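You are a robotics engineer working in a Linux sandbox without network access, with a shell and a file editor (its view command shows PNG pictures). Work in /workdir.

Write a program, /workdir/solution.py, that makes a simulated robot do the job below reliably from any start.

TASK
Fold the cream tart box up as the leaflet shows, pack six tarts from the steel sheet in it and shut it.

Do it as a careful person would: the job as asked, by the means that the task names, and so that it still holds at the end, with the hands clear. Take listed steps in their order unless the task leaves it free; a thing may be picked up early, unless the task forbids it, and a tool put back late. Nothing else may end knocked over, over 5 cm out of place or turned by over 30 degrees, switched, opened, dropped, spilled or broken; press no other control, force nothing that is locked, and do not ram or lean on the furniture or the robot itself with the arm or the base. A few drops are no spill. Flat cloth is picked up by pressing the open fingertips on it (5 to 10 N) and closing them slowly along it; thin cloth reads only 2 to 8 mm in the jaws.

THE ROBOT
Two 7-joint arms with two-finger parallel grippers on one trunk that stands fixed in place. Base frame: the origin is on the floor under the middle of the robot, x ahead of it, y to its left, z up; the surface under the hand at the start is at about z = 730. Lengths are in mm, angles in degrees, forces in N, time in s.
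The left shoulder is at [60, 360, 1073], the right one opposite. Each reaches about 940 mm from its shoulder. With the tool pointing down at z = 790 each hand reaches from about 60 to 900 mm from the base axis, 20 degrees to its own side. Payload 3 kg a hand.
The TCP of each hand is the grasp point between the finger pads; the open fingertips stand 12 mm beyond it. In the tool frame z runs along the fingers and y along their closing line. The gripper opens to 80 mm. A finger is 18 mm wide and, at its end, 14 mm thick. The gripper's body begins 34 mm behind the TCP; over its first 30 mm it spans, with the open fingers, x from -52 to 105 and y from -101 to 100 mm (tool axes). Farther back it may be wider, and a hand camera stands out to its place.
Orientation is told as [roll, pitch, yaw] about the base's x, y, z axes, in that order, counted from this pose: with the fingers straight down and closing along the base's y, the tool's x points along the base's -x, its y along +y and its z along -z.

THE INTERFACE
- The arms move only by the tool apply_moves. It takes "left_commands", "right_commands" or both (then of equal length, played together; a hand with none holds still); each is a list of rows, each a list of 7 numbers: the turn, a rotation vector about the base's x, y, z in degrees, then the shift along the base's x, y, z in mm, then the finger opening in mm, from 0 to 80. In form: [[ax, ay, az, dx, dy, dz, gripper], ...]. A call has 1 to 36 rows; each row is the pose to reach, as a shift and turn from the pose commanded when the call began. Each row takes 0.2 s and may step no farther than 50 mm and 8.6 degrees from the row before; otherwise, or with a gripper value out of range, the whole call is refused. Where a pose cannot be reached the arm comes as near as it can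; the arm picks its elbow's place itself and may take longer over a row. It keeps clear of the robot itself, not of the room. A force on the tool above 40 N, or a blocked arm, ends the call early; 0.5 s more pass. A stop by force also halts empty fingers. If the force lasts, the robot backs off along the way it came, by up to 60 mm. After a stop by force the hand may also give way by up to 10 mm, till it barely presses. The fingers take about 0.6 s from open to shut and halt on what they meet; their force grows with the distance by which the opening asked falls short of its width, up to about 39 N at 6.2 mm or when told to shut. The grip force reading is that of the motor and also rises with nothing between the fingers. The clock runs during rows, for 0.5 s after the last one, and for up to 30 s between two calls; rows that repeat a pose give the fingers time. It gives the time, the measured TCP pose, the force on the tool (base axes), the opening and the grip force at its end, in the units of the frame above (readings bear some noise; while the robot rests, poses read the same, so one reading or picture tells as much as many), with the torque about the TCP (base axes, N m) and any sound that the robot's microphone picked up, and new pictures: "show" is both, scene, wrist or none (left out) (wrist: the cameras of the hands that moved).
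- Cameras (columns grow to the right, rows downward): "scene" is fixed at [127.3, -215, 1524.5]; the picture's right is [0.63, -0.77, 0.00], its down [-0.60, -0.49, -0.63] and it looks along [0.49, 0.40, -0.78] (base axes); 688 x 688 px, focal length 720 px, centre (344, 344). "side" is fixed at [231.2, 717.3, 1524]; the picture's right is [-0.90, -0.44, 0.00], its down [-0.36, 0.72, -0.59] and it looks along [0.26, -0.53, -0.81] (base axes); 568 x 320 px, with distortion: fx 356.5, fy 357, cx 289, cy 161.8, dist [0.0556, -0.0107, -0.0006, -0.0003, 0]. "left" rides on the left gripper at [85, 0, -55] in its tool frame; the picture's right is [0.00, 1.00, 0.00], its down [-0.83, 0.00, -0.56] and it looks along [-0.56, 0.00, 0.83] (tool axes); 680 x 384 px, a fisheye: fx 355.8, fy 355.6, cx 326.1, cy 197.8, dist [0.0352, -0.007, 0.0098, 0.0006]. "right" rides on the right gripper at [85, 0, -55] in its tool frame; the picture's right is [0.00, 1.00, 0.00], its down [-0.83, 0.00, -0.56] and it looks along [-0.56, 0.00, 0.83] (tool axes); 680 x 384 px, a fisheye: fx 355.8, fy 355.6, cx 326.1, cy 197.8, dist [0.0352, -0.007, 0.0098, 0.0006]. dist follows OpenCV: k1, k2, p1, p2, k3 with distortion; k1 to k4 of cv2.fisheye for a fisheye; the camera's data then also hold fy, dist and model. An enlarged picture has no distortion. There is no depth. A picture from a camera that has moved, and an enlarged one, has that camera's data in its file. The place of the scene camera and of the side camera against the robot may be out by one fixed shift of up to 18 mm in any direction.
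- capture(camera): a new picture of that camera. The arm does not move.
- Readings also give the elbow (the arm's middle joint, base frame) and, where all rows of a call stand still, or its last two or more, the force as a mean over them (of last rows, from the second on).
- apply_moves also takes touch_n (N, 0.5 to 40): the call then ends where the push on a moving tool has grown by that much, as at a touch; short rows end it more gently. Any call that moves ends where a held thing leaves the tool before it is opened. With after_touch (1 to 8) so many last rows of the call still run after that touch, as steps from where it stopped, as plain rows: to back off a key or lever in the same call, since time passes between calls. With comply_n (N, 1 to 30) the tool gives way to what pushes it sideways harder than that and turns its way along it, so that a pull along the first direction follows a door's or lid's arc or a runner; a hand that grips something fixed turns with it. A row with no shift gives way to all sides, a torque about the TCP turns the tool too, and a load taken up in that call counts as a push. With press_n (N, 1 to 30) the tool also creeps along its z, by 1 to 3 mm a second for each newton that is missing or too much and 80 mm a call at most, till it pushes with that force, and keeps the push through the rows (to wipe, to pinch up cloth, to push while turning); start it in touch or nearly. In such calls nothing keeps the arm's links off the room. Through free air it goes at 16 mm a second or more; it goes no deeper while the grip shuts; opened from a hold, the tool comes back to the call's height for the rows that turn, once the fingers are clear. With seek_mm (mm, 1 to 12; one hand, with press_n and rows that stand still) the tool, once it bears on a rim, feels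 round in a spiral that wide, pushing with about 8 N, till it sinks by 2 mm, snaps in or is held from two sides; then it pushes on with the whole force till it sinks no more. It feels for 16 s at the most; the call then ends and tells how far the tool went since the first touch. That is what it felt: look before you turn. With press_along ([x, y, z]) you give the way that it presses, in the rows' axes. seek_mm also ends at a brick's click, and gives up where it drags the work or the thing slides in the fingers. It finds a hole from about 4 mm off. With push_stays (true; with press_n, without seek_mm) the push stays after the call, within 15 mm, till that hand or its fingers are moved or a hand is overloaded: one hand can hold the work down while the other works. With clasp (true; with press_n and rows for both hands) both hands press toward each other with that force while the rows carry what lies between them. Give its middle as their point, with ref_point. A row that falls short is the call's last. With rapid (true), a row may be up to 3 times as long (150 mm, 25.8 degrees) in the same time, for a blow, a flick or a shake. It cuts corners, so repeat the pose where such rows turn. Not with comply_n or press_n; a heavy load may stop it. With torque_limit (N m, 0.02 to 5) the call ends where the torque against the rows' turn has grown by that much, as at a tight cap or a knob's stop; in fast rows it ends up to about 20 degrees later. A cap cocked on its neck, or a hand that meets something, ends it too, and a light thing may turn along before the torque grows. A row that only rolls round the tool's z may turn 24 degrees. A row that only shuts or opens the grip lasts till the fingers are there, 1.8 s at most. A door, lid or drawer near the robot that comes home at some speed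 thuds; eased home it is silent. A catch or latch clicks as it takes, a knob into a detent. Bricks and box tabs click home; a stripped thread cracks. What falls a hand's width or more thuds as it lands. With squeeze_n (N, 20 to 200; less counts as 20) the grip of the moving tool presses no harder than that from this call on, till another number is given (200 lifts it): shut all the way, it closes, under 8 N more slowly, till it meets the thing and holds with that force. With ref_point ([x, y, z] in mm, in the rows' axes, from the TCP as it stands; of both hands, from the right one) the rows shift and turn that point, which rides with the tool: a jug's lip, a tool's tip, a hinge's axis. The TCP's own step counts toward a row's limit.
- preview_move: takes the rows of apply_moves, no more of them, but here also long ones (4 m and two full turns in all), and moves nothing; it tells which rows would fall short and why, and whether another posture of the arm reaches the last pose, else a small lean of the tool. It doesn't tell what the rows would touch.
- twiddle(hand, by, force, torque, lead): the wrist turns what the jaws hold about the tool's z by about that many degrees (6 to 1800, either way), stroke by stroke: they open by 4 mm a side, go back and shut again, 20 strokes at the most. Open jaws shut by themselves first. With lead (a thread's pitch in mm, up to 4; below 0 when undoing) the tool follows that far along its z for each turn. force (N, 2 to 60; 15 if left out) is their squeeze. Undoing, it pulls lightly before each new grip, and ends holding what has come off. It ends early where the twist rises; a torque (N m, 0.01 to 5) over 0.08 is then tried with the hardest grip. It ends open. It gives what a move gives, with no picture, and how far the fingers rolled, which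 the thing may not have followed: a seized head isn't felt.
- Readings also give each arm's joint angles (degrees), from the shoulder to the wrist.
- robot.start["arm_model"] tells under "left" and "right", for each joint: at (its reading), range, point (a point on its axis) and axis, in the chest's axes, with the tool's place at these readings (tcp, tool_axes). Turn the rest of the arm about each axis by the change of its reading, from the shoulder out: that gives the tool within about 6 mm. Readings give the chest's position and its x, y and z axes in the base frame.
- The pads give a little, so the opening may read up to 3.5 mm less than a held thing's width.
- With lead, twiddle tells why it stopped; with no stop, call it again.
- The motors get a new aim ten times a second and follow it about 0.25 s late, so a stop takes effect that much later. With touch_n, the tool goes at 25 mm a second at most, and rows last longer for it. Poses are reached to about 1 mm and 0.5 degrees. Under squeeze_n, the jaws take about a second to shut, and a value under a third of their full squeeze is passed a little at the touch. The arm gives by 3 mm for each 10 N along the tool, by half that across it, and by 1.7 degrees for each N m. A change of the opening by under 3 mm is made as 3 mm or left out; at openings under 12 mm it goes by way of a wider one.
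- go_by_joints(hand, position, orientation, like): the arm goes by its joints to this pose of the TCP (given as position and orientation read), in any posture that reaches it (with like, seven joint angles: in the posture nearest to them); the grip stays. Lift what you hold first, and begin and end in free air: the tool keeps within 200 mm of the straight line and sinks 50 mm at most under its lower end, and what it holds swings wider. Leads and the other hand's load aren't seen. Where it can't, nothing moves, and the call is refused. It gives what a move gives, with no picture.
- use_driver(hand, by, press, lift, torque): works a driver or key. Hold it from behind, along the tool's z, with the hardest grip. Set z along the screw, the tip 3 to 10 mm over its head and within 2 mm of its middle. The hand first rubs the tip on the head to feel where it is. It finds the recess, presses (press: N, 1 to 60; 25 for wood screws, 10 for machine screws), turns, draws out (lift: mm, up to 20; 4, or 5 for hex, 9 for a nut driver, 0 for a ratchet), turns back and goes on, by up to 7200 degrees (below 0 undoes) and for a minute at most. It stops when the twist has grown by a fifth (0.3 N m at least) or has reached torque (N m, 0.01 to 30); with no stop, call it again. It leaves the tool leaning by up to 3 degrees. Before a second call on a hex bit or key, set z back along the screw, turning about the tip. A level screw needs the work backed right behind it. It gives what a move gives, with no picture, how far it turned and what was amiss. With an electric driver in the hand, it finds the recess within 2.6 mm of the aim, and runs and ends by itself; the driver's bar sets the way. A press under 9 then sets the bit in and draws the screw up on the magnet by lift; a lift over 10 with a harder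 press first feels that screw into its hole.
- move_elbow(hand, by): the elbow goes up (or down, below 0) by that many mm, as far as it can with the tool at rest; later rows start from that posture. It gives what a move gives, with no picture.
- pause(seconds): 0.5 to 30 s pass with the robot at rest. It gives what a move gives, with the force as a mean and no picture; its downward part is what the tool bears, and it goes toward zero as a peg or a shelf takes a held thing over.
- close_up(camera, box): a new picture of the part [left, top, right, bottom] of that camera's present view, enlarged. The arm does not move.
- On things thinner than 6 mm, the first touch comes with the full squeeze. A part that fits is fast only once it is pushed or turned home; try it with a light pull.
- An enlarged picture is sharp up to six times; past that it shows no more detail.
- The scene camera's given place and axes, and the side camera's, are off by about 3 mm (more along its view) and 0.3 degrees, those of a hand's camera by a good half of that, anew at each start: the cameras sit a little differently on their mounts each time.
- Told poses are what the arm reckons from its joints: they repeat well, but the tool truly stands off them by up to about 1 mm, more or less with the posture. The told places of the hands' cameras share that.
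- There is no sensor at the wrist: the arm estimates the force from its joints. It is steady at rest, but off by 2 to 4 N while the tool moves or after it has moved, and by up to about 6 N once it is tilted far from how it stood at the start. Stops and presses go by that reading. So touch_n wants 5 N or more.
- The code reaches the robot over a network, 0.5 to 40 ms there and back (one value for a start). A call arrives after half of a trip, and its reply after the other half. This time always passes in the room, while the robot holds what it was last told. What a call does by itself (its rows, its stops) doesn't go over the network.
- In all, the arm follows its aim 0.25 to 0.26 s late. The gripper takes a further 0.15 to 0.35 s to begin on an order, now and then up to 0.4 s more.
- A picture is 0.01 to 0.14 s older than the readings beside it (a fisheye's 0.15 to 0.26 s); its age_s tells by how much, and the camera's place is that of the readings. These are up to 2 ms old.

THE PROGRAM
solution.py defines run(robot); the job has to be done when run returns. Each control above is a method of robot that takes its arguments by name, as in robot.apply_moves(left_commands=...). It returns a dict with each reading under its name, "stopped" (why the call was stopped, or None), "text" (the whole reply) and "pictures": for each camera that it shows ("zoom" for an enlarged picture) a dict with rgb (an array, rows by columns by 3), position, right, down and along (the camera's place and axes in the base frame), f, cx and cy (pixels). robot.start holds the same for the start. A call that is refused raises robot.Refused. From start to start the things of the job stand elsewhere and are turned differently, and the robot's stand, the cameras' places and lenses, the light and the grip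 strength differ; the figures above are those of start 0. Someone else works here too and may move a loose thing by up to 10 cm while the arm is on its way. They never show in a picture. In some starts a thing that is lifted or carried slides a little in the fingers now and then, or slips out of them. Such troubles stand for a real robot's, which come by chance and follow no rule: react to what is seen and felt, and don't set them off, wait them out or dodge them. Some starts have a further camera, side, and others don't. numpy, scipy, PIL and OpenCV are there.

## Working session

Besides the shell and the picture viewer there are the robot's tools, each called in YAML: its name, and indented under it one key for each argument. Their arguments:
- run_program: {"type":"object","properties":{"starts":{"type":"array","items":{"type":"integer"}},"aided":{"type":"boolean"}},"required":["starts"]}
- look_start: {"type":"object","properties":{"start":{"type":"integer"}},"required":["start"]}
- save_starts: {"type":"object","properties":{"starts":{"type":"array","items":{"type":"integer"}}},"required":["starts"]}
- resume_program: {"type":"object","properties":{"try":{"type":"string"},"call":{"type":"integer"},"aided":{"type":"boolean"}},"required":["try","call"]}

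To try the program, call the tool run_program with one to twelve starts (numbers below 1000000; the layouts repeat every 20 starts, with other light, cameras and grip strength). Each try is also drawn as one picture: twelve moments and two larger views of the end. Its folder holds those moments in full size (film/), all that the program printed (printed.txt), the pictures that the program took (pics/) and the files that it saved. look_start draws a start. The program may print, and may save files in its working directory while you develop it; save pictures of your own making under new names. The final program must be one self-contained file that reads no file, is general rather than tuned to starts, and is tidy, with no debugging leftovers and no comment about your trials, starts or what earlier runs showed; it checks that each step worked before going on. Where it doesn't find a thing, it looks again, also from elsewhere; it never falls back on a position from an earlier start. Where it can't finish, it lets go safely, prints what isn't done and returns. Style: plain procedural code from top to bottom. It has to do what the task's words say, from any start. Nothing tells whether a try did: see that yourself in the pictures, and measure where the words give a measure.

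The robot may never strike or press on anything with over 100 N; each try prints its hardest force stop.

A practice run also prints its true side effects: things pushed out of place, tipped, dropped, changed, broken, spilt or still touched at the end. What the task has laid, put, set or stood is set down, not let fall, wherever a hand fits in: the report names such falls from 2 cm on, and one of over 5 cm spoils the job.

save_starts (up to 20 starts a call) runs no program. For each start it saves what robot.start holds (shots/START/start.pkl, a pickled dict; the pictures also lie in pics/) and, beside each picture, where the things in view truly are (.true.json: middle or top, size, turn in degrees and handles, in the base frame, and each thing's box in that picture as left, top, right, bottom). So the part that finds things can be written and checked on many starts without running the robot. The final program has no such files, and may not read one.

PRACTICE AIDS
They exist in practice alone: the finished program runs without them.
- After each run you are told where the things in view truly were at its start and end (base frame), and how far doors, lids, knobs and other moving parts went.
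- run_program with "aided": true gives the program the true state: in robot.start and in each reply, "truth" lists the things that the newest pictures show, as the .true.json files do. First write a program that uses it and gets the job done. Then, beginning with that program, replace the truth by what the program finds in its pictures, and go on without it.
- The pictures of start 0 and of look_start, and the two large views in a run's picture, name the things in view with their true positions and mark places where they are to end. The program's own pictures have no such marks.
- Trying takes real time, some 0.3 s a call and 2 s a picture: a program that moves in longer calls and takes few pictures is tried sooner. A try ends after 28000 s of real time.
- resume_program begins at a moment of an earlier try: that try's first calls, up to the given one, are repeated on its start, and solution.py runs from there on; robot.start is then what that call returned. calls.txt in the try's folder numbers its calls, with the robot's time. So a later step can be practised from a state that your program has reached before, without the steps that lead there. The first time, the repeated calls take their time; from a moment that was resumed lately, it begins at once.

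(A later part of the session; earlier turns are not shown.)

```bash
cd /workdir && wc -l src/*.py && cat src/a_motion.py
```

```text
  245 src/a_motion.py
  333 src/b_vision.py
  144 src/c_plan.py
  236 src/d_look.py
  250 src/e_fold.py
  138 src/f_pack.py
  107 src/g_run.py
   34 src/t_guard.py
   62 src/t_guard2.py
   23 src/t_survey.py
   18 src/t_x.py
   92 src/z_dev.py
 1682 total
"""Fold the cream tart box as the leaflet shows, pack six tarts in it and shut it.

The hand cameras track a hinged model of the box by its outline against the blue mat. Each crease
is over-bent and held, because card springs back, while the other hand pins the box down.

Box frame: the origin is on the table under the middle of the base, y points to the lid, z up.
A hand pose is (TCP, tool axes as columns, finger opening). Lengths are in mm, angles in degrees.
"""
import cv2
import numpy as np
from scipy.optimize import least_squares
from scipy.sparse import csr_matrix
from scipy.sparse.csgraph import dijkstra
from scipy.spatial.transform import Rotation

X, Y, Z = np.eye(3)
HANDS = ('left', 'right')
OTHER = {'left': 'right', 'right': 'left'}
SIDE = {'left': 1, 'right': -1}
TOOL_DOWN = np.diag([-1.0, 1.0, -1.0])
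TABLE = 730.0
CARD = 2.9
TIP = (0, 0, 12)
TIP_FRONT = (-9, 0, 12)
TIP_BACK = (9, 0, 12)
WRIST = (0, 0, -207)

S = {}


class Trouble(Exception):
    """A step did not go as planned and may be tried again."""


class Unfinished(Exception):
    """The job cannot be finished."""


# ---------------------------------------------------------------- geometry

def unit(v):
    return np.asarray(v, float) / np.linalg.norm(v)


def rot(axis, degrees):
    return cv2.Rodrigues(unit(axis) * np.radians(degrees))[0]


def sin(degrees):
    return np.sin(np.radians(degrees))


def cos(degrees):
    return np.cos(np.radians(degrees))


def wrapped(degrees):
    return (degrees + 180) % 360 - 180


def leaning(camera_side, lean=0):
    """Tool axes with the fingers down, the camera on the given side and the hand leaning to it."""
    side = unit(camera_side)
    z = -side * sin(lean) - Z * cos(lean)
    x = side * cos(lean) - Z * sin(lean)
    return np.stack([x, np.cross(z, x), z], 1)


def to_world(points, box=None):
    box = box or S['box']
    return np.asarray(points, float) @ rot(Z, box['yaw']).T + [box['x'], box['y'], TABLE]


def to_box(points, box=None):
    box = box or S['box']
    return (np.asarray(points, float) - [box['x'], box['y'], TABLE]) @ rot(Z, box['yaw'])


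def at(place, axes, opening, point=TIP):
    """The hand pose that puts a point of the tool on a place."""
    return np.asarray(place, float) - axes @ np.asarray(point, float), axes, opening


def raised(pose, by):
    return pose[0] + Z * by, pose[1], pose[2]


def opened(pose, opening):
    return pose[0], pose[1], opening


def world(pose, box=None):
    """A hand pose of the box frame in the base frame."""
    box = box or S['box']
    return to_world(pose[0], box), rot(Z, box['yaw']) @ pose[1], pose[2]


def above(x, y, height, yaw, opening=80):
    """A pose in the base frame with the fingers down and their tips at a height over the table."""
    return np.array([x, y, TABLE + height + TIP[2]]), rot(Z, yaw) @ TOOL_DOWN, opening


# ---------------------------------------------------------------- moving the arms

def reading(hand, name):
    return np.array(S['reply'][hand + '_' + name], float)


def measured(hand):
    turn = Rotation.from_euler('xyz', reading(hand, 'orientation'), degrees=True).as_matrix()
    return reading(hand, 'position'), turn @ TOOL_DOWN


def tip_height(hand):
    position, axes = measured(hand)
    return (position + axes @ TIP)[2] - TABLE


def box_force(hand):
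    return reading(hand, 'contact_force') @ rot(Z, S['box']['yaw'])


def sync(*hands):
    """Count further rows from where the hands are measured to be."""
    for hand in hands:
        S['aim'][hand] = measured(hand) + (S['aim'][hand][2],)


def rows_through(ways, mm, degrees):
    """Rows in small steps through each hand's poses, with the hands passing their poses together."""
    rows = {hand: [S['aim'][hand]] for hand in ways}
    for index in range(max(len(poses) for poses in ways.values())):
        legs = {hand: (rows[hand][-1], poses[min(index, len(poses) - 1)]) for hand, poses in ways.items()}
        turns = {hand: Rotation.from_matrix(b[1] @ a[1].T).as_rotvec() for hand, (a, b) in legs.items()}
        steps = max(max(np.linalg.norm(b[0] - a[0]) / mm, np.degrees(np.linalg.norm(turns[hand])) / degrees)
                    for hand, (a, b) in legs.items())
        count = max(1, int(np.ceil(steps - 1e-6)))
        for hand, (a, b) in legs.items():
            rows[hand] += [(a[0] + (b[0] - a[0]) * t, Rotation.from_rotvec(turns[hand] * t).as_matrix() @ a[1],
                            a[2] + (b[2] - a[2]) * t) for t in np.arange(1, count + 1) / count]
    return {hand: poses[1:] for hand, poses in rows.items()}


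def move_both(ways, mm=40, degrees=8, **options):
    """Move each given hand through its poses. Raises Trouble where the robot stops or falls short."""
    rows = rows_through(ways, mm, degrees)
    for first in range(0, max(len(poses) for poses in rows.values()), 36):
        commands = {}
        for hand in rows:
            origin, axes, _ = S['aim'][hand]
            commands[hand + '_commands'] = [
                np.r_[Rotation.from_matrix(a @ axes.T).as_rotvec(degrees=True), p - origin, np.clip(g, 0, 80)].tolist()
                for p, a, g in rows[hand][first:first + 36]]
            S['aim'][hand] = rows[hand][first:first + 36][-1]
        reply = S['reply'] = S['robot'].apply_moves(**commands, **options)
        S['clicks'] += sum(line.count('click') for line in reply['text'].splitlines() if line.startswith('heard'))
        short = any(np.linalg.norm(measured(hand)[0] - S['aim'][hand][0]) > 20 for hand in rows)
        if reply['stopped'] or short:
            sync(*HANDS)
            raise Trouble(reply['stopped'] or 'a hand fell short of its aim')


def move(hand, poses, **options):
    move_both({hand: poses}, **options)


def work(hand, poses, **options):
    """Move a hand through poses of the box frame."""
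    move(hand, [world(pose) for pose in poses], **options)


def pause(seconds):
    S['reply'] = S['robot'].pause(seconds=seconds)


def bearing_of(hand, position):
    x, y, _ = position - S['shoulder'][hand]
    return np.degrees(np.arctan2(y, x))


def yaw_of(hand, pose):
    """The hand's turn about the vertical, counted within the range of its wrist."""
    middle = bearing_of(hand, pose[0]) - 45 * SIDE[hand]
    return middle + wrapped(np.degrees(np.arctan2(-pose[1][1, 0], -pose[1][0, 0])) - middle)


def arm_at(hand, joints):
    """The TCP, the tool axes, the elbow and the forearm's swing at these joint angles.

    The swing tells how far the forearm stands round the hand, outward from the side that faces the shoulder.
    """
    model = S['arms'][hand]
    points = np.array(list(model['point']) + [model['tcp']], float)
    axes = np.array(model['axis'], float)
    tool = np.array(model['tool_axes'], float).T
    for i in range(7):
        turn = rot(axes[i], joints[i] - model['at'][i])
        points[i + 1:] = (points[i + 1:] - points[i]) @ turn.T + points[i]
        axes[i + 1:] = axes[i + 1:] @ turn.T
        tool = turn @ tool
    shoulder, forearm = (points[[0, 5]] - points[7] - tool @ WRIST) @ [1, 1j, 0]
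    return points[7] + S['chest'], tool, points[3] + S['chest'], SIDE[hand] * np.angle(shoulder / forearm, deg=True)


def forearm_swing(hand):
    return arm_at(hand, reading(hand, 'joint angles'))[3]


def set_posture(hand, swing=0):
    """High over the table, give the arm a plain posture with this swing, as far as the wall lets it."""
    if abs(forearm_swing(hand) - swing) < 6 and abs(reading(hand, 'joint angles')[2]) < 25:
        return
    position, axes, opening = S['aim'][hand]
    low, high = np.array(S['arms'][hand]['range'], float).T
    bearing = bearing_of(hand, position)
    guess = [-SIDE[hand] * bearing, 25, 0, 120, 0, 40, SIDE[hand] * (yaw_of(hand, S['aim'][hand]) - bearing)]

    def misfit(joints):
        tcp, tool, elbow, now = arm_at(hand, joints)
        return np.r_[3 * (tcp - position), 900 * Rotation.from_matrix(tool @ axes.T).as_rotvec(), now - swing,
                     max(0, elbow[1] + 175 - S.get('wall', 650)), 0.03 * joints[2]]

    joints = least_squares(misfit, np.clip(guess, low + 1, high - 1), bounds=(low, high), xtol=1e-4).x
    orientation = Rotation.from_matrix(axes @ TOOL_DOWN).as_euler('xyz', degrees=True)
    try:
        S['reply'] = S['robot'].go_by_joints(hand=hand, position=position.tolist(),
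                                             orientation=orientation.tolist(), like=joints.tolist())
    except S['robot'].Refused:
        return
    sync(hand)


def route(hand, goal, height):
    """Up to a height, across with the wrist turning inside its range, and down to the goal."""
    start = S['aim'][hand]
    up, down = (raised(pose, max(0, TABLE + height + TIP[2] - pose[0][2])) for pose in (start, goal))
    first, last = yaw_of(hand, start), yaw_of(hand, goal)
    across = [(up[0] + (down[0] - up[0]) * t, rot(Z, first + (last - first) * t) @ TOOL_DOWN, goal[2]) for t in (1 / 3, 2 / 3)]
    return [up, *across, down, goal, goal, goal]


def go(goals, height=90):
    """Bring hands to their goals through free air, with the fingertips at least this high on the way."""
    move_both({hand: route(hand, goal, height) for hand, goal in goals.items()})
    sync(*goals)
```

```bash
cd /workdir && cat src/f_pack.py src/g_run.py src/z_dev.py
```

```text
# ---------------------------------------------------------------- packing

TART_SPOTS = [(-49, 27, -45), (0, 27, 45), (49, 27, 45), (-49, -23, 45), (0, -23, 45), (49, -23, 45)]
TART_GRIP = 37.5


def over_spot(spot, z, opening=TART_GRIP):
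    return at((spot[0], spot[1], z), rot(Z, spot[2]) @ leaning(-Y), opening)


def pack_stances():
    return [{'right': over_spot(spot, 7)} for spot in TART_SPOTS[::2] + TART_SPOTS[-1:]]


def in_box(tart):
    x, y, _ = to_box([*tart, TABLE])
    return abs(x) < 90 and abs(y) < 76


def look_at_tarts():
    """The tarts in the box and those outside it."""
    x, y = S['sheet'][0]
    bx, by, _ = to_world((0, 0, 0))
    lift_to({'left': above(np.clip(bx, 380, 560), np.clip(by + 100, y + 270, 480), 280, -90), 'right': above(x, y - 70, 250, 90)})
    tarts = gather_tarts([snap(hand) for hand in HANDS])
    return [tart for tart in tarts if in_box(tart)], [tart for tart in tarts if not in_box(tart)]


def pick_yaw(tart, wanted):
    """The hand's turn nearest to the wanted one that keeps it clear of the leaflet."""
    def worth(yaw):
        tcp, axes, _ = above(*tart, 8, yaw)
        return min(leaflet_distance(tcp + HAND_BODY @ axes.T).min(), 20) - 0.05 * abs(yaw - wanted)

    return max(np.arange(0, 151, 7.5), key=worth)


def pick_tart(tart, yaw):
    """Look at a tart from close by, then close the fingers on it in small steps so that it keeps no dent."""
    for _ in range(4):
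        go({'right': above(*tart, 45, yaw, 54)}, 70)
        seen = find_tarts(snap('right'), 22.5)
        nearest = min(seen, key=lambda t: np.linalg.norm(t - tart), default=None)
        if nearest is None or in_box(nearest):
            raise Trouble('the tart is not where it was seen')
        off, tart = np.linalg.norm(nearest - tart), nearest
        if off < 7:
            break
    else:
        raise Trouble('the tart keeps moving')
    move('right', [above(*tart, 32, yaw, 54), above(*tart, 8, yaw, 54)], mm=8)
    for opening in TART_GRIP + 3.3 * np.arange(3, -1, -1):
        move('right', [above(*tart, 8, yaw, opening)] * 2)
    move('right', [above(*tart, z, yaw, TART_GRIP) for z in (11, 15, 24, 34)])


def pack_tart(tart, spot):
    yaw = pick_yaw(tart, yaw_of('right', world(over_spot(spot, 7))))
    pick_tart(tart, yaw)
    ahead = world(at((np.clip(to_box([*tart, TABLE])[0], -60, 60), -125, 36), over_spot(spot, 7)[1], TART_GRIP))
    move('right', [ahead, raised(ahead, 22)], mm=25)
    work('right', [over_spot(spot, 58), over_spot(spot, 58)], mm=25)
    work('right', [over_spot(spot, 13)], mm=12)
    work('right', [over_spot(spot, 7)], mm=2)
    work('right', [over_spot(spot, 7, 45)] * 4 + [over_spot(spot, 75, 45)], mm=15)


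def pack():
    for _ in range(12):
        inside, outside = look_at_tarts()
        if len(inside) >= 6:
            S['sheet top'] = 10
            return
        free = [spot for spot in TART_SPOTS
                if all(np.linalg.norm(to_box([*tart, TABLE])[:2] - spot[:2]) > 30 for tart in inside)]
        if outside and free:
            lift_to({'left': parked('left')})
            try:
                pack_tart(max(outside, key=lambda tart: tart[1]), free[0])
            except Trouble as trouble:
                print('On packing:', trouble)
                let_go()
    raise Unfinished('not all six tarts are packed')


# ---------------------------------------------------------------- shutting

def under_lid(angle, overlap):
    """The fingers behind the lid's far end while it swings up, with the back wall lagging behind it."""
    wall, slope = np.interp(angle, [44, 98, 130], [33, 70, 90]), max(angle, 75)
    y = 76.5 + 45 * cos(wall) + 143 * cos(angle) + CARD / 2 * sin(angle) - overlap * cos(slope)
    z = 45 * sin(wall) + 143 * sin(angle) + CARD / 2 * (1 - cos(angle)) - overlap * sin(slope)
    return at((0, y, z), leaning(Y, 15), 60, TIP_FRONT)


def on_lid(ajar, lever, lean=15, deeper=0):
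    """The fingertips on top of the lid, at a distance from its crease, while it is ajar by an angle."""
    y, z = 78.7 - lever * cos(ajar) + CARD / 2 * sin(ajar), 46.4 + lever * sin(ajar) + CARD / 2 * cos(ajar)
    return at((0, y, z - deeper), leaning(Y, lean), 60, TIP_FRONT)


def on_front(y, z):
    return at((0, y, z), leaning(-Y, 35), 60)


def by_tuck(y, z, lean=20):
    return at((0, y, z), leaning(-Y, lean), 60, TIP_FRONT)


def shut_stances():
    return [{'left': under_lid(28, 14), 'right': on_front(-78, 43)}, {'left': on_lid(12, 55, 2), 'right': by_tuck(-58, 59)},
            {'right': at((0, -170, 110), leaning(-Y), 60)}]


def shut_lid():
    """Swing the lid over, guide its tuck in behind the front wall and press it home."""
    start = under_lid(28, 14)
    hover({'left': raised(start, 130), 'right': on_front(-78, 75)}, 220)
    work('right', [on_front(-78, 56)], mm=10)
    work('right', [on_front(-78, 43)], mm=1.5)
    work('left', [start], mm=25)
    work('left', [under_lid(angle, np.interp(angle, [70, 100], [14, 20])) for angle in np.r_[32:101:4, 105:126:5]])
    work('left', [on_lid(ajar, np.interp(ajar, [38, 52], [55, 118])) for ajar in range(52, 37, -1)])
    work('right', [on_front(-90, 54), by_tuck(-105, 72, 25)], mm=8)
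    work('left', [on_lid(ajar, 55, np.interp(ajar, [22, 38], [12, 15])) for ajar in range(36, 21, -2)])
    work('right', [by_tuck(-88, 73)], mm=8)
    work('right', [by_tuck(-55, 73)], mm=3)
    angles = range(21, 11, -1)
    move_both({'left': [world(on_lid(ajar, 55, ajar - 10, 1)) for ajar in angles],
               'right': [world(by_tuck(np.interp(ajar, [12, 21], [-58, -55]), np.interp(ajar, [12, 21], [59, 72]))) for ajar in angles]})
    work('right', [by_tuck(-80, 62)], mm=4)
    work('right', [at((0, -170, 110), leaning(-Y), 60)], mm=20)
    work('left', [on_lid(ajar, 55, min(2, ajar), 3) for ajar in (10, 8, 6, 4, 2, 0)] + [on_lid(0, 55, 0, 4)])
    pause(10)
    work('left', [on_lid(0, 55, 0, -10)], mm=2)
    work('left', [on_lid(0, 55, 0, -100)], mm=20)


# ---------------------------------------------------------------- the job

TRIES = 6
WALL_YAWS, WING_YAWS, LID_YAWS = (28, 60), (60, 100), (-5, 10)
LOCKED_FRONT = {'front wall': 89, 'wall top': 84, 'inner wall': 95, 'left side': 89, 'right side': 89}


def attempt(stances, later, yaws, action, *arguments):
    """Make room for a step and run it; where it meets trouble, free the hands. Tells whether it ran through."""
    try:
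        make_room(stances, later, yaws)
        action(*arguments)
        return True
    except Trouble as trouble:
        print('Trouble:', trouble)
        let_go()
        return False


def do_flap(part, least, later, yaws):
    name = part['name']
    for _ in range(TRIES):
        through = attempt(flap_stances(part), later, yaws, fold_flap, part)
        locate([{name: angle} for angle in (least + 10, least + 20, least, least - 12, 40, 25, 10, 0)])
        if through and S['box'][name] >= least:
            return
    raise Unfinished(f'the {name} does not stay up')


def do_ear(part, later):
    name = part['name']
    for _ in range(TRIES):
        through = attempt(ear_stances(part), later, WALL_YAWS, fold_ear, part)
        moved = locate([{name: angle} for angle in (82, 40, 20, 0)])
        if through and moved < 12 and S['box'][name] > 60:
            return
    raise Unfinished(f'the {name} is not folded in')


def front_is_up():
    return S['box'].get('front wall') == LOCKED_FRONT['front wall']


def do_front():
    loose = [{'front wall': a, 'wall top': b, 'inner wall': c}
             for a, b, c in ((70, 60, 60), (51, 52, 63), (55, 55, 45), (50, 45, 15), (52, 30, 4), (50, 10, 4), (48, 0, 0),
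                             (35, 0, 0), (20, 0, 0), (10, 0, 0), (0, 0, 0))]
    S['clicks'] = 0
    for _ in range(TRIES):
        if not (S['clicks'] and front_is_up()):
            attempt(front_stances(), [], WALL_YAWS, roll_front)
            locate([LOCKED_FRONT] + loose)
        if front_is_up():
            through = attempt([{'right': on_rim(45)}], [], (-90, 120), press_front)
            locate([LOCKED_FRONT] + loose)
            if through and S['clicks'] and front_is_up():
                return
    raise Unfinished('the front wall is not locked')


def do_back(later):
    for _ in range(TRIES):
        through = attempt(back_stances(), later, LID_YAWS, raise_back)
        locate([{'back wall': angle, 'lid': 4} for angle in (35, 42, 50, 28, 20, 10, 0)])
        if through and S['box']['back wall'] + S['box']['lid'] > 30:
            return
    raise Unfinished('the back wall does not stay up')


def do_lid():
    for _ in range(1):
        attempt(shut_stances(), [], LID_YAWS, shut_lid)
        locate([{'back wall': a, 'lid': b} for a, b in ((88, 92), (80, 70), (70, 50), (60, 30), (50, 10), (35, 4))])
        if S['box']['back wall'] + S['box']['lid'] > 170:
            return
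    raise Unfinished('the lid is not shut')


def steps():
    walls = [flap_stances(part) for part in SIDES] + [ear_stances(part) for part in EARS] + [front_stances()]
    lid = back_stances() + pack_stances() + shut_stances()
    return ([(survey,)]
            + [(do_flap, part, 70, sum(walls[i + 1:], []), WALL_YAWS) for i, part in enumerate(SIDES)]
            + [(do_ear, part, sum(walls[i + 3:], [])) for i, part in enumerate(EARS)]
            + [(do_front,)]
            + [(do_flap, part, 78, flap_stances(WINGS[1]), WING_YAWS) for part in WINGS]
            + [(do_flap, TUCK, 54, lid, LID_YAWS), (do_back, lid), (pack,), (do_lid,)])


def begin(robot):
    S.update(robot=robot, reply=robot.start, arms=robot.start['arm_model'], chest=np.array(robot.start['chest position']),
             clicks=0, pinning=None, mat={}, mount={hand: np.zeros(7) for hand in HANDS})
    S['shoulder'] = {hand: S['chest'] + S['arms'][hand]['point'][0] for hand in HANDS}
    S['aim'] = {hand: measured(hand) + (80,) for hand in HANDS}


def run(robot):
    begin(robot)
    try:
        for action, *arguments in steps():
            action(*arguments)
        print('The box is folded, packed and shut.')
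    except (Trouble, Unfinished) as reason:
        let_go()
        print('Not done:', reason)


# ---- development harness
import json, time, traceback
np.set_printoptions(precision=1, suppress=True, linewidth=200)
RESUME = None
LAST = 99
D = {'T': {}, 'n': 0, 'tarts': [], 'fmax': 0}
TN = {'lid flap': 'tuck'}
def log(*a):
    with open('log.txt', 'a') as f: print('%4d %5.0f' % (D['n'], S['reply'].get('time', 0)), *a, file=f)
def note(r):
    ts = r.get('truth') or []
    for t in ts:
        n = t['name'].replace('cream tart box ', '')
        n = n.replace('left', 'R').replace('right', 'left').replace('R', 'right').replace('lid wing', 'wing'); n = TN.get(n, n)
        D['T'][n] = t
    if any(t['name'] == 'tart' for t in ts): D['tarts'] = [t['centre'] for t in ts if t['name'] == 'tart']
class Spy:
    def __init__(s, r): s.r = r; s.start = r.start; s.Refused = r.Refused
    def __getattr__(s, k):
        def f(**kw):
            r = getattr(s.r, k)(**kw); D['n'] += 1; note(r)
            if k == 'apply_moves':
                ls = [l[:150] for l in r['text'].split('\n') if 'short by' in l or 'sound' in l or 'heard' in l]
                if ls or r['stopped']: log('   !!', (r['stopped'] or '')[:150], ls)
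                with open('moves.txt', 'a') as o:
                    print(D['n'], '%.1f' % r['time'], [x.name for x in traceback.extract_stack() if x.name not in ('f', 'w', 'move_both', 'move', 'work')][-1], end=' ', file=o)
                    if 'box' in S:
                        keep = S['reply']; S['reply'] = r
                        for h in HANDS:
                            p, A = measured(h); print(h[0].upper() + ('*' if h + '_commands' in kw else ''), to_box(p + A @ TIP), 'F', box_force(h), 'g%.1f/%.1f' % (r[h + '_finger_gap'], r[h + '_finger_force']), 'sw %.0f ey %.0f' % (forearm_swing(h), r[h + '_elbow'][1]), end=' | ', file=o)
                        S['reply'] = keep
                    print(file=o)
            return r
        return f
def short(n): return ''.join(w[0] for w in n.split()) if ' ' in n else n
def boxstr(b): return '(%.1f %.1f %.1f) ' % (b['x'], b['y'], b['yaw']) + ' '.join('%s=%.0f' % (short(k), v) for k, v in b.items() if k not in PLACE and abs(v) > 0.5)
def truthstr():
    t = D['T'].get('cream tart box')
    if not t: return ''
    return 'TRUE (%d %d %d t%d) ' % (*t['centre'][:2], t['yaw'], t['tilt']) + ' '.join('%s=%.0f' % (short(k), v['now']) for k, v in D['T'].items() if abs(v.get('now', 0)) > 0.5)
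def wrap(name, before=None, after=None):
    g = globals()[name]
    def w(*a, **k):
        if before: before(*a, **k)
        r = g(*a, **k)
        if after: after(r, *a, **k)
        return r
    w.__name__ = name; globals()[name] = w
wrap('fit', after=lambda r, *a, **k: D.update(fit=r))
wrap('contradiction', after=lambda r, views, box: log('     fit', boxstr({k: box[k] for k in PLACE}), 'n %d spread %.2f contra %.2f' % (D['fit'][1], D['fit'][2], r)))
wrap('locate', after=lambda r, *a, **k: log('  located', 'moved %.1f' % r, boxstr(S['box']), '|', truthstr()))
wrap('survey', after=lambda r: log('  survey', boxstr(S['box']), truthstr(), 'edge', S['edge'], 'wall', S['wall'], 'leaflet', np.array(S['leaflet']), np.array(S['sheet'][0]), np.array(S['sheet'][1]), S['mount']))
wrap('hover', after=lambda r, *a, **k: log('     fit hover %.1f' % distance_moved(D['fit'][0], S['box'])))
wrap('slide', before=lambda g: log('  slide to', g))
wrap('carry', before=lambda g, h: log('  carry to', g))
wrap('make_room', after=lambda r, st, la, y: log('  room %.0f %.0f' % (work_margin(st, [box_place()])[0], step_margin(st, y, [box_place()])[0])))
wrap('push_edge', after=lambda r, h, p, o: log('  pushed', r, box_force(h).round()))
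wrap('look_at_tarts', after=lambda r: log('  tarts in', [to_box([*t, 730])[:2].round().tolist() for t in r[0]], 'out', [t.round().tolist() for t in r[1]], 'TRUE', D['tarts']))
_print = print
def print(*a, **k):
    if 'file' not in k: log('PRINT', *[str(x)[:200] for x in a])
    _print(*a, **k)
_steps = steps
def plain(v):
    if isinstance(v, dict): return {k: plain(x) for k, x in v.items()}
    if isinstance(v, (list, tuple, np.ndarray)): return [plain(x) for x in v]
    return v.item() if isinstance(v, np.generic) else v
def steps():
    for i, st in enumerate(_steps()):
        if (RESUME and i < RESUME['step']) or i > LAST: continue
        log('STEP', i, st[0].__name__, st[1]['name'] if len(st) > 1 and isinstance(st[1], dict) else '')
        with open('state.jsonl', 'a') as f: _print(json.dumps({'step': i, 'call': D['n'], 'S': plain({k: v for k, v in S.items() if k not in ('robot', 'reply', 'aim')})}), file=f)
        yield st
_begin = begin
def begin(robot):
    robot = Spy(robot); note(robot.start)
    if not RESUME: return _begin(robot)
    S['clicks'] = 0; S['pinning'] = None; S.update(RESUME['S']); D['n'] = RESUME['call']; S.update(robot=robot, reply=robot.start, chest=np.array(S['chest']))
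    for k in ('mount', 'shoulder'): S[k] = {h: np.array(v) for h, v in S[k].items()}
    S['aim'] = {h: measured(h) + (min(80, robot.start[h + '_finger_gap']),) for h in HANDS}
_work = work
def tracing(names, least=6, cam='right', every=1, when=lambda: True):
    global work
    def work(hand, poses, **k):
        if len(poses) < least or not when(): return _work(hand, poses, **k)
        for i in range(0, len(poses), every):
            _work(hand, poses[i:i + every], **k)
            S['robot'].capture(camera=cam)
            p, A = measured(hand)
            log(' tr', hand[0], to_box(p + A @ TIP), 'F', box_force(hand).round(), ' '.join('%s=%.0f' % (short(n), D['T'][n]['now']) for n in names if n in D['T']))
```

```bash
cd /workdir && cat src/b_vision.py
```

```text
# ---------------------------------------------------------------- the box as hinged panels

def band(half_width, y0, y1):
    return [(-half_width, y0), (half_width, y0), (half_width, y1), (-half_width, y1)]


def blank_panels():
    """Each panel of the flat blank: its parent, a point of its crease, the way out from it, its outline."""
    panels = {
        'base': (None, (0, 0), X, band(91.5, -76.5, 76.5)),
        'front wall': ('base', (0, -76.5), -Y, band(92.8, -121.7, -76.5)),
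        'wall top': ('front wall', (0, -121.7), -Y, band(88.5, -128.4, -121.7)),
        'inner wall': ('wall top', (0, -128.4), -Y, [(-88.5, -128.4), (88.5, -128.4), (85.7, -170.2), (-85.7, -170.2)]),
        'back wall': ('base', (0, 76.5), Y, band(91.5, 76.5, 121.5)),
        'lid': ('back wall', (0, 121.5), Y, band(87.5, 121.5, 264.5)),
        'tuck': ('lid', (0, 264.5), Y, [(-82.2, 264.5), (82.2, 264.5), (70.5, 301.2), (-70.5, 301.2)]),
    }
    for hand, s in SIDE.items():
        def mirrored(outline):
            return [(s * x, y) for x, y in outline]
        side = hand + ' side'
        panels[side] = ('base', (s * 91.5, 0), s * X, mirrored([(91.5, -73.5), (136.4, -73.5), (136.4, 73.5), (91.5, 73.5)]))
        panels[hand + ' back ear'] = (side, (0, 73.5), Y, mirrored(
            [(94.8, 73.5), (134.4, 73.5), (134.4, 106), (124, 126.1), (94.8, 126.1)]))
        panels[hand + ' front ear'] = (side, (0, -73.5), -Y, mirrored(
            [(94.8, -73.5), (134.4, -73.5), (134.4, -111), (123.5, -130.6), (94.8, -130.6)]))
        panels[hand + ' wing'] = ('lid', (s * 86.6, 0), s * X, mirrored(
            [(86.6, 127), (98, 133), (108, 142), (117, 155), (123.7, 169), (123.7, 244), (86.6, 258.5)]))
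        panels[hand + ' tab'] = ('inner wall', (0, -170.2), -Y, mirrored([(33, -170.2), (67, -170.2), (66, -173.1), (34, -173.1)]))
    return panels


PANELS = blank_panels()
SLABS = {name: np.array([(x, y, z) for z in (0, CARD) for x, y in panel[3]]) for name, panel in PANELS.items()}
PLACE = ['x', 'y', 'yaw']


def panel_frames(box):
    """For each panel, the turn and shift that take it from the flat blank into the base frame."""
    frames = {None: (rot(Z, box['yaw']), np.array([box['x'], box['y'], TABLE]))}
    for name, (parent, crease, out, _) in PANELS.items():
        turn, shift = frames[parent]
        if box.get(name):
            pivot = np.array([*crease, CARD / 2])
            fold = rot([out[1], -out[0], 0], box[name])
            turn, shift = turn @ fold, shift + turn @ (pivot - fold @ pivot)
        frames[name] = turn, shift
    return frames


def panel_corners(box):
    frames = panel_frames(box)
    return {name: slab @ frames[name][0].T + frames[name][1] for name, slab in SLABS.items()}


# ---------------------------------------------------------------- pictures

FOCAL = 356.0
SIZE = (920, 520)
CENTRE = np.array(SIZE) / 2
CARD_WARMTH = 0.45


def straightened(picture):
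    """A fisheye picture as a pinhole camera would take it, and where it has content."""
    u, v = np.meshgrid((np.arange(SIZE[0]) - CENTRE[0]) / FOCAL, (np.arange(SIZE[1]) - CENTRE[1]) / FOCAL)
    radius = np.hypot(u, v) + 1e-9
    angle = np.arctan(radius)
    scale = angle * np.polyval([*picture['dist'][3::-1], 1], angle ** 2) / radius
    column = (picture['cx'] + picture['f'] * u * scale).astype(np.float32)
    row = (picture['cy'] + picture['fy'] * v * scale).astype(np.float32)
    height, width = picture['rgb'].shape[:2]
    image = cv2.remap(picture['rgb'].astype(np.float32), column, row, cv2.INTER_LINEAR)
    return image, (column > 1) & (row > 1) & (column < width - 2) & (row < height - 2)


def view_of(hand, picture):
    """A picture as warmth: 0 on the mat, about 0.6 on grey, 1 on card and over 2 on pastry."""
    image, seen = straightened(picture)
    red, _, blue = cv2.split(cv2.GaussianBlur(image, (0, 0), 0.7) + 3)
    ratio = np.log(red / blue)
    lit = np.sort(ratio[seen & (blue > 45)])
    bluest = lit[len(lit) // 50]
    level = float(np.median(lit[lit < bluest + 0.1]))
    if hand not in S['mat'] or level < S['mat'][hand] + 0.06:
        S['mat'][hand] = level
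    level = S['mat'][hand]
    warmth = np.where(seen & (red + blue > 30), (ratio - level) / CARD_WARMTH, 0.6).astype(np.float32)
    return {'hand': hand, 'warmth': warmth, 'seen': seen, 'bright': red + blue,
            'blueness': blue - red * np.float32(np.exp(-level - CARD_WARMTH)),
            'mat': warmth < 0.3, 'card': (warmth > 0.85) & (warmth < 1.6),
            'position': np.array(picture['position'], float),
            'axes': np.array([picture['right'], picture['down'], picture['along']], float).T}


def snap(hand):
    return view_of(hand, S['robot'].capture(camera=hand)['pictures'][hand])


def camera(view, mount=None):
    """Place and axes of a view's camera, corrected for how it sits on its mount."""
    mount = S['mount'][view['hand']] if mount is None else mount
    return (view['position'] + view['axes'] @ mount[:3],
            view['axes'] @ Rotation.from_rotvec(np.radians(mount[3:6])).as_matrix())


def project(place, points):
    local = (points - place[0]) @ place[1]
    return CENTRE + FOCAL * local[..., :2] / np.maximum(local[..., 2:], 15)


def sample(image, pixels, outside):
    pixels = np.clip(pixels, -9, 9999).astype(np.float32)
    return cv2.remap(image, pixels[..., 0], pixels[..., 1], cv2.INTER_LINEAR, borderValue=outside)


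def filled(polygons, size):
    mask = np.zeros(size[::-1], np.uint8)
    for polygon in polygons:
        cv2.fillConvexPoly(mask, cv2.convexHull(np.round(polygon * 8).astype(np.int32)), 1, shift=3)
    return mask


# ---------------------------------------------------------------- fitting the box to pictures

def outline_points(view, box):
    """Points of the model's outer outline in a view: their panels, flat places, pixels and outward normals."""
    place = camera(view)
    pixels = {name: project(place, corners) for name, corners in panel_corners(box).items()}
    covered = filled(pixels.values(), SIZE).astype(np.float32)
    frames = panel_frames(box)
    owners, flat, spots, normals = [], [], [], []
    for index, (name, corners) in enumerate(pixels.items()):
        hull = cv2.convexHull(corners.astype(np.float32), returnPoints=False)[:, 0]
        for i, j in zip(hull, np.roll(hull, -1)):
            along = corners[j] - corners[i]
            count = int(min(np.linalg.norm(along), 900) / 5)
            if count:
                points = SLABS[name][i] + (np.arange(count)[:, None] + 0.5) / count * (SLABS[name][j] - SLABS[name][i])
                normal = unit([along[1], -along[0]])
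                owners += [index] * count
                flat.append(points)
                spots.append(project(place, points @ frames[name][0].T + frames[name][1]))
                normals += [normal * np.sign(normal @ (corners[i] - corners.mean(0)))] * count
    if not owners:
        return np.zeros(0, int), np.zeros((0, 3)), np.zeros((0, 2)), np.zeros((0, 2))
    flat, spots, normals = np.vstack(flat), np.vstack(spots), np.array(normals)
    beyond = spots[:, None] + normals[:, None] * np.array([2.0, 4.0, 6.0])[:, None]
    keep = (sample(covered, beyond, 1).max(1) < 0.5) & (sample(view['seen'].astype(np.float32), beyond, 0).min(1) > 0.9)
    return np.array(owners)[keep], flat[keep], spots[keep], normals[keep]


def edge_matches(view, box, reach):
    """For each outline point, the nearest place along its normal where card gives way to mat."""
    owners, flat, spots, normals = outline_points(view, box)
    if not len(owners):
        return owners, flat, spots, normals
    steps = np.arange(-reach - 4, reach + 4.1, 0.5)
    pixels = spots[:, None] + normals[:, None] * steps[:, None]
    warmth, blueness = sample(view['warmth'], pixels, 0.6), sample(view['blueness'], pixels, 0)
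    k = np.arange(8, len(steps) - 9)
    half = (blueness[:, k + 6] + blueness[:, k + 8]) / 4
    inside = np.maximum(warmth[:, k - 5], warmth[:, k - 8])
    crossing = ((blueness[:, k] < half) & (blueness[:, k + 1] >= half) & (inside > 0.8) & (inside < 1.7)
                & (warmth[:, k + 6] < 0.35) & (warmth[:, k + 8] < 0.3))
    best = np.where(crossing, abs(steps[k]), np.inf).argmin(1)
    rows = np.arange(len(best))
    low, high = blueness[rows, k[best]], blueness[rows, k[best] + 1]
    offset = steps[k[best]] + 0.5 * (half[rows, best] - low) / np.maximum(high - low, 1e-3)
    found = crossing[rows, best]
    return owners[found], flat[found], (spots + normals * offset[:, None])[found], normals[found]


def edge_errors(box, views, matches, mounts):
    frames = panel_frames(box)
    turns = np.array([frames[name][0] for name in PANELS])
    shifts = np.array([frames[name][1] for name in PANELS])
    errors = []
    for view, (owners, flat, edges, normals) in zip(views, matches):
        mount = mounts[view['hand']]
        pixels = project(camera(view, mount), np.einsum('nij,nj->ni', turns[owners], flat) + shifts[owners])
        errors.append(((edges - pixels) * normals).sum(1) - mount[6])
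    return np.concatenate(errors)


def fit(views, box, hinges=(), reaches=(16, 8, 4, 3)):
    """The box's place and the named hinge angles that suit the outlines best.

    Also gives the number of outline points that agree and how far the place may be off, in mm.
    """
    names = PLACE + list(hinges)
    first = np.array([box.get(name, 0.0) for name in names], float)
    leeway = np.array([15, 15, 8] + [12] * len(hinges), float)
    bound = np.array([200, 200, 60] + [14] * len(hinges), float)
    values = first
    for reach in reaches:
        matches = [edge_matches(view, {**box, **dict(zip(names, values))}, reach) for view in views]

        def misfit(v):
            return np.r_[edge_errors({**box, **dict(zip(names, v))}, views, matches, S['mount']), (v - first) / leeway]

        result = least_squares(misfit, values, bounds=(first - bound, first + bound), loss='cauchy', f_scale=reach / 4, max_nfev=12)
        values = result.x
    spread = np.sqrt(np.diag(np.linalg.pinv(result.jac.T @ result.jac)))
    agreeing = int((abs(result.fun[:-len(names)]) < 1.5).sum())
    return {**box, **dict(zip(names, values.tolist()))}, agreeing, float(np.linalg.norm(spread[:3] * [1, 1, 2.5]))


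def calibrate(views, box):
    """Find the mounts of both hand cameras together with the place of the flat blank."""
    leeway = np.tile([2, 2, 2, 0.25, 0.25, 0.25, 1], 2)
    values = np.r_[[box[name] for name in PLACE], S['mount']['left'], S['mount']['right']]
    for reach in (8, 4, 3):
        matches = [edge_matches(view, box, reach) for view in views]

        def misfit(v):
            mounts = {'left': v[3:10], 'right': v[10:]}
            return np.r_[edge_errors(dict(zip(PLACE, v)), views, matches, mounts), 3 * v[3:] / leeway]

        values = least_squares(misfit, values, loss='soft_l1', f_scale=reach / 4, max_nfev=12).x
        box = dict(zip(PLACE, values.tolist()))
        S['mount'] = {'left': values[3:10], 'right': values[10:]}
    return box


# ---------------------------------------------------------------- the table from above

CELL = 4.0
GRID = np.stack(np.meshgrid(np.arange(100, 1100, CELL), np.arange(-480, 1000, CELL), indexing='ij'), -1)


def from_above(view, key, places=GRID, height=0.0, outside=0.0):
    points = np.concatenate([places, np.full(places.shape[:-1] + (1,), TABLE + height)], -1)
    place = camera(view)
    ahead = (points - place[0]) @ place[1][:, 2] > 15
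    return np.where(ahead, sample(view[key].astype(np.float32), project(place, points), outside), outside)


def correlate(image, kernel):
    return cv2.filter2D(image.astype(np.float32), -1, kernel.astype(np.float32), borderType=cv2.BORDER_CONSTANT)


def search(views, box, yaws):
    """The place where the box's shadow on the table covers most card and has most mat around it."""
    maps = [(from_above(view, 'card'), from_above(view, 'mat')) for view in views]
    best = (-np.inf, box)
    for yaw in yaws:
        corners = panel_corners({**box, 'yaw': yaw}).values()
        score = 0
        for view, (card, mat) in zip(views, maps):
            eye = camera(view)[0]
            shadows = [eye + (c - eye) * (eye[2] - TABLE) / np.maximum(eye[2] - c[:, 2:], 40) for c in corners]
            shape = filled([((s[:, :2] - [box['x'], box['y']]) / CELL + 90)[:, ::-1] for s in shadows], (181, 181))
            ring = cv2.dilate(shape, np.ones((7, 7), np.uint8)) - shape
            score = score + correlate(card, shape - 3.0 * ring) + correlate(mat, 3.0 * ring - 2.0 * shape)
        if score.max() > best[0]:
            x, y = GRID[np.unravel_index(score.argmax(), score.shape)]
            best = score.max(), {**box, 'x': x, 'y': y, 'yaw': float(yaw)}
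    return best[1]


def over_table(view, pixels):
    """Whether pixels look at the table rather than past its edge, where the floor may have the colour of card."""
    eye, axes = camera(view)
    rays = (pixels - CENTRE) / FOCAL @ axes.T[:2] + axes[:, 2]
    return eye[0] + rays[..., 0] * (TABLE - eye[2]) / np.minimum(rays[..., 2], -1e-3) > S.get('edge', 0) + 12


def contradiction(views, box):
    """The share of the model's outline that the pictures clearly show to be elsewhere."""
    wrong = right = 0
    for view in views:
        _, _, spots, normals = outline_points(view, box)
        if len(spots):
            inner, outer = sample(view['warmth'], spots[:, None] + normals[:, None] * [[-4], [4]], 0.6).T
            wrong += ((inner < 0.3) | ((outer > 0.95) & (outer < 1.5) & over_table(view, spots))).sum()
            right += ((inner > 0.8) & (outer < 0.3)).sum()
    return wrong / max(wrong + right, 1)


def scan_hinges(views, box, choices):
    """Of several sets of hinge angles, the first that covers about as much card and as little mat as any."""
    pixels = np.indices(SIZE).T
    worth = [(view['card'] & over_table(view, pixels)) - 2.0 * view['mat'] for view in views]
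    scores = []
    for choice in choices:
        corners = panel_corners({**box, **choice}).values()
        scores.append(sum((filled([project(camera(view), c) for c in corners], SIZE) * w).sum()
                          for view, w in zip(views, worth)))
    return {**box, **choices[int(np.argmax(np.array(scores) > max(scores) - 150))]}


def find_tarts(view, height):
    """The middles of the round pastry tops in a view, taken to lie at this height over the table."""
    origin = view['position'][:2] - 400
    places = origin + np.stack(np.meshgrid(np.arange(800.0), np.arange(800.0), indexing='ij'), -1)
    warmth = from_above(view, 'warmth', places, height)
    pastry = cv2.morphologyEx((warmth > 1.75).astype(np.uint8), cv2.MORPH_CLOSE, np.ones((3, 3), np.uint8))
    tarts = []
    for contour in cv2.findContours(pastry, cv2.RETR_EXTERNAL, cv2.CHAIN_APPROX_NONE)[0]:
        (column, row), radius = cv2.minEnclosingCircle(contour)
        moments = cv2.moments(contour)
        if 16 < radius < 27 and moments['m00'] > 0.72 * np.pi * radius ** 2:
            tarts.append(origin + [moments['m01'] / moments['m00'], moments['m10'] / moments['m00']])
    return tarts


def read_table(views):
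    """Find the table's near edge, the wall to the left and the leaflet's foot from where the mat shows."""
    mat = np.max([from_above(view, 'mat') for view in views], 0) > 0.9
    mat = cv2.morphologyEx(mat.astype(np.uint8), cv2.MORPH_OPEN, np.ones((3, 3), np.uint8)) > 0
    columns, rows = mat.sum(0) > 25, mat.sum(1) > 25
    if not columns.any() or not rows.any():
        raise Trouble('the mat is not in view')
    S['edge'] = np.percentile(GRID[mat.argmax(0)[columns], 0, 0], 25) - CELL / 2
    S['wall'] = max(620, np.percentile(GRID[0, -1 - mat[:, ::-1].argmax(1)[rows], 1], 90))
    blank = filled([((c[:, :2] - GRID[0, 0]) / CELL)[:, ::-1] for c in panel_corners(S['box']).values()], mat.shape[::-1])
    known = cv2.dilate(blank, np.ones((3, 3), np.uint8)) > 0
    known |= sheet_distance(np.dstack([GRID, np.full(mat.shape, TABLE)])) < 4
    seen = np.max([from_above(view, 'seen') for view in views], 0) > 0.9
    evidence = np.where(mat | known, 1.0, -1.0 * seen) * (GRID[..., 0] > S['edge'] + 150)
    offsets = (np.indices((141, 141)).transpose(1, 2, 0) - 70) * CELL
    best = -np.inf
    for yaw in np.arange(-40, 41, 2.0):
        depth, across = offsets @ [cos(yaw), sin(yaw)], abs(offsets @ [-sin(yaw), cos(yaw)])
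        stand = (depth > 0) & (depth < 40) & (across < 210)
        around = (depth > -40) & (depth < 40) & (across < 250) & ~stand
        score = correlate(evidence, around - 1.5 * stand)
        if score.max() > best:
            best = score.max()
            S['leaflet'] = (*GRID[np.unravel_index(score.argmax(), score.shape)], yaw)
```

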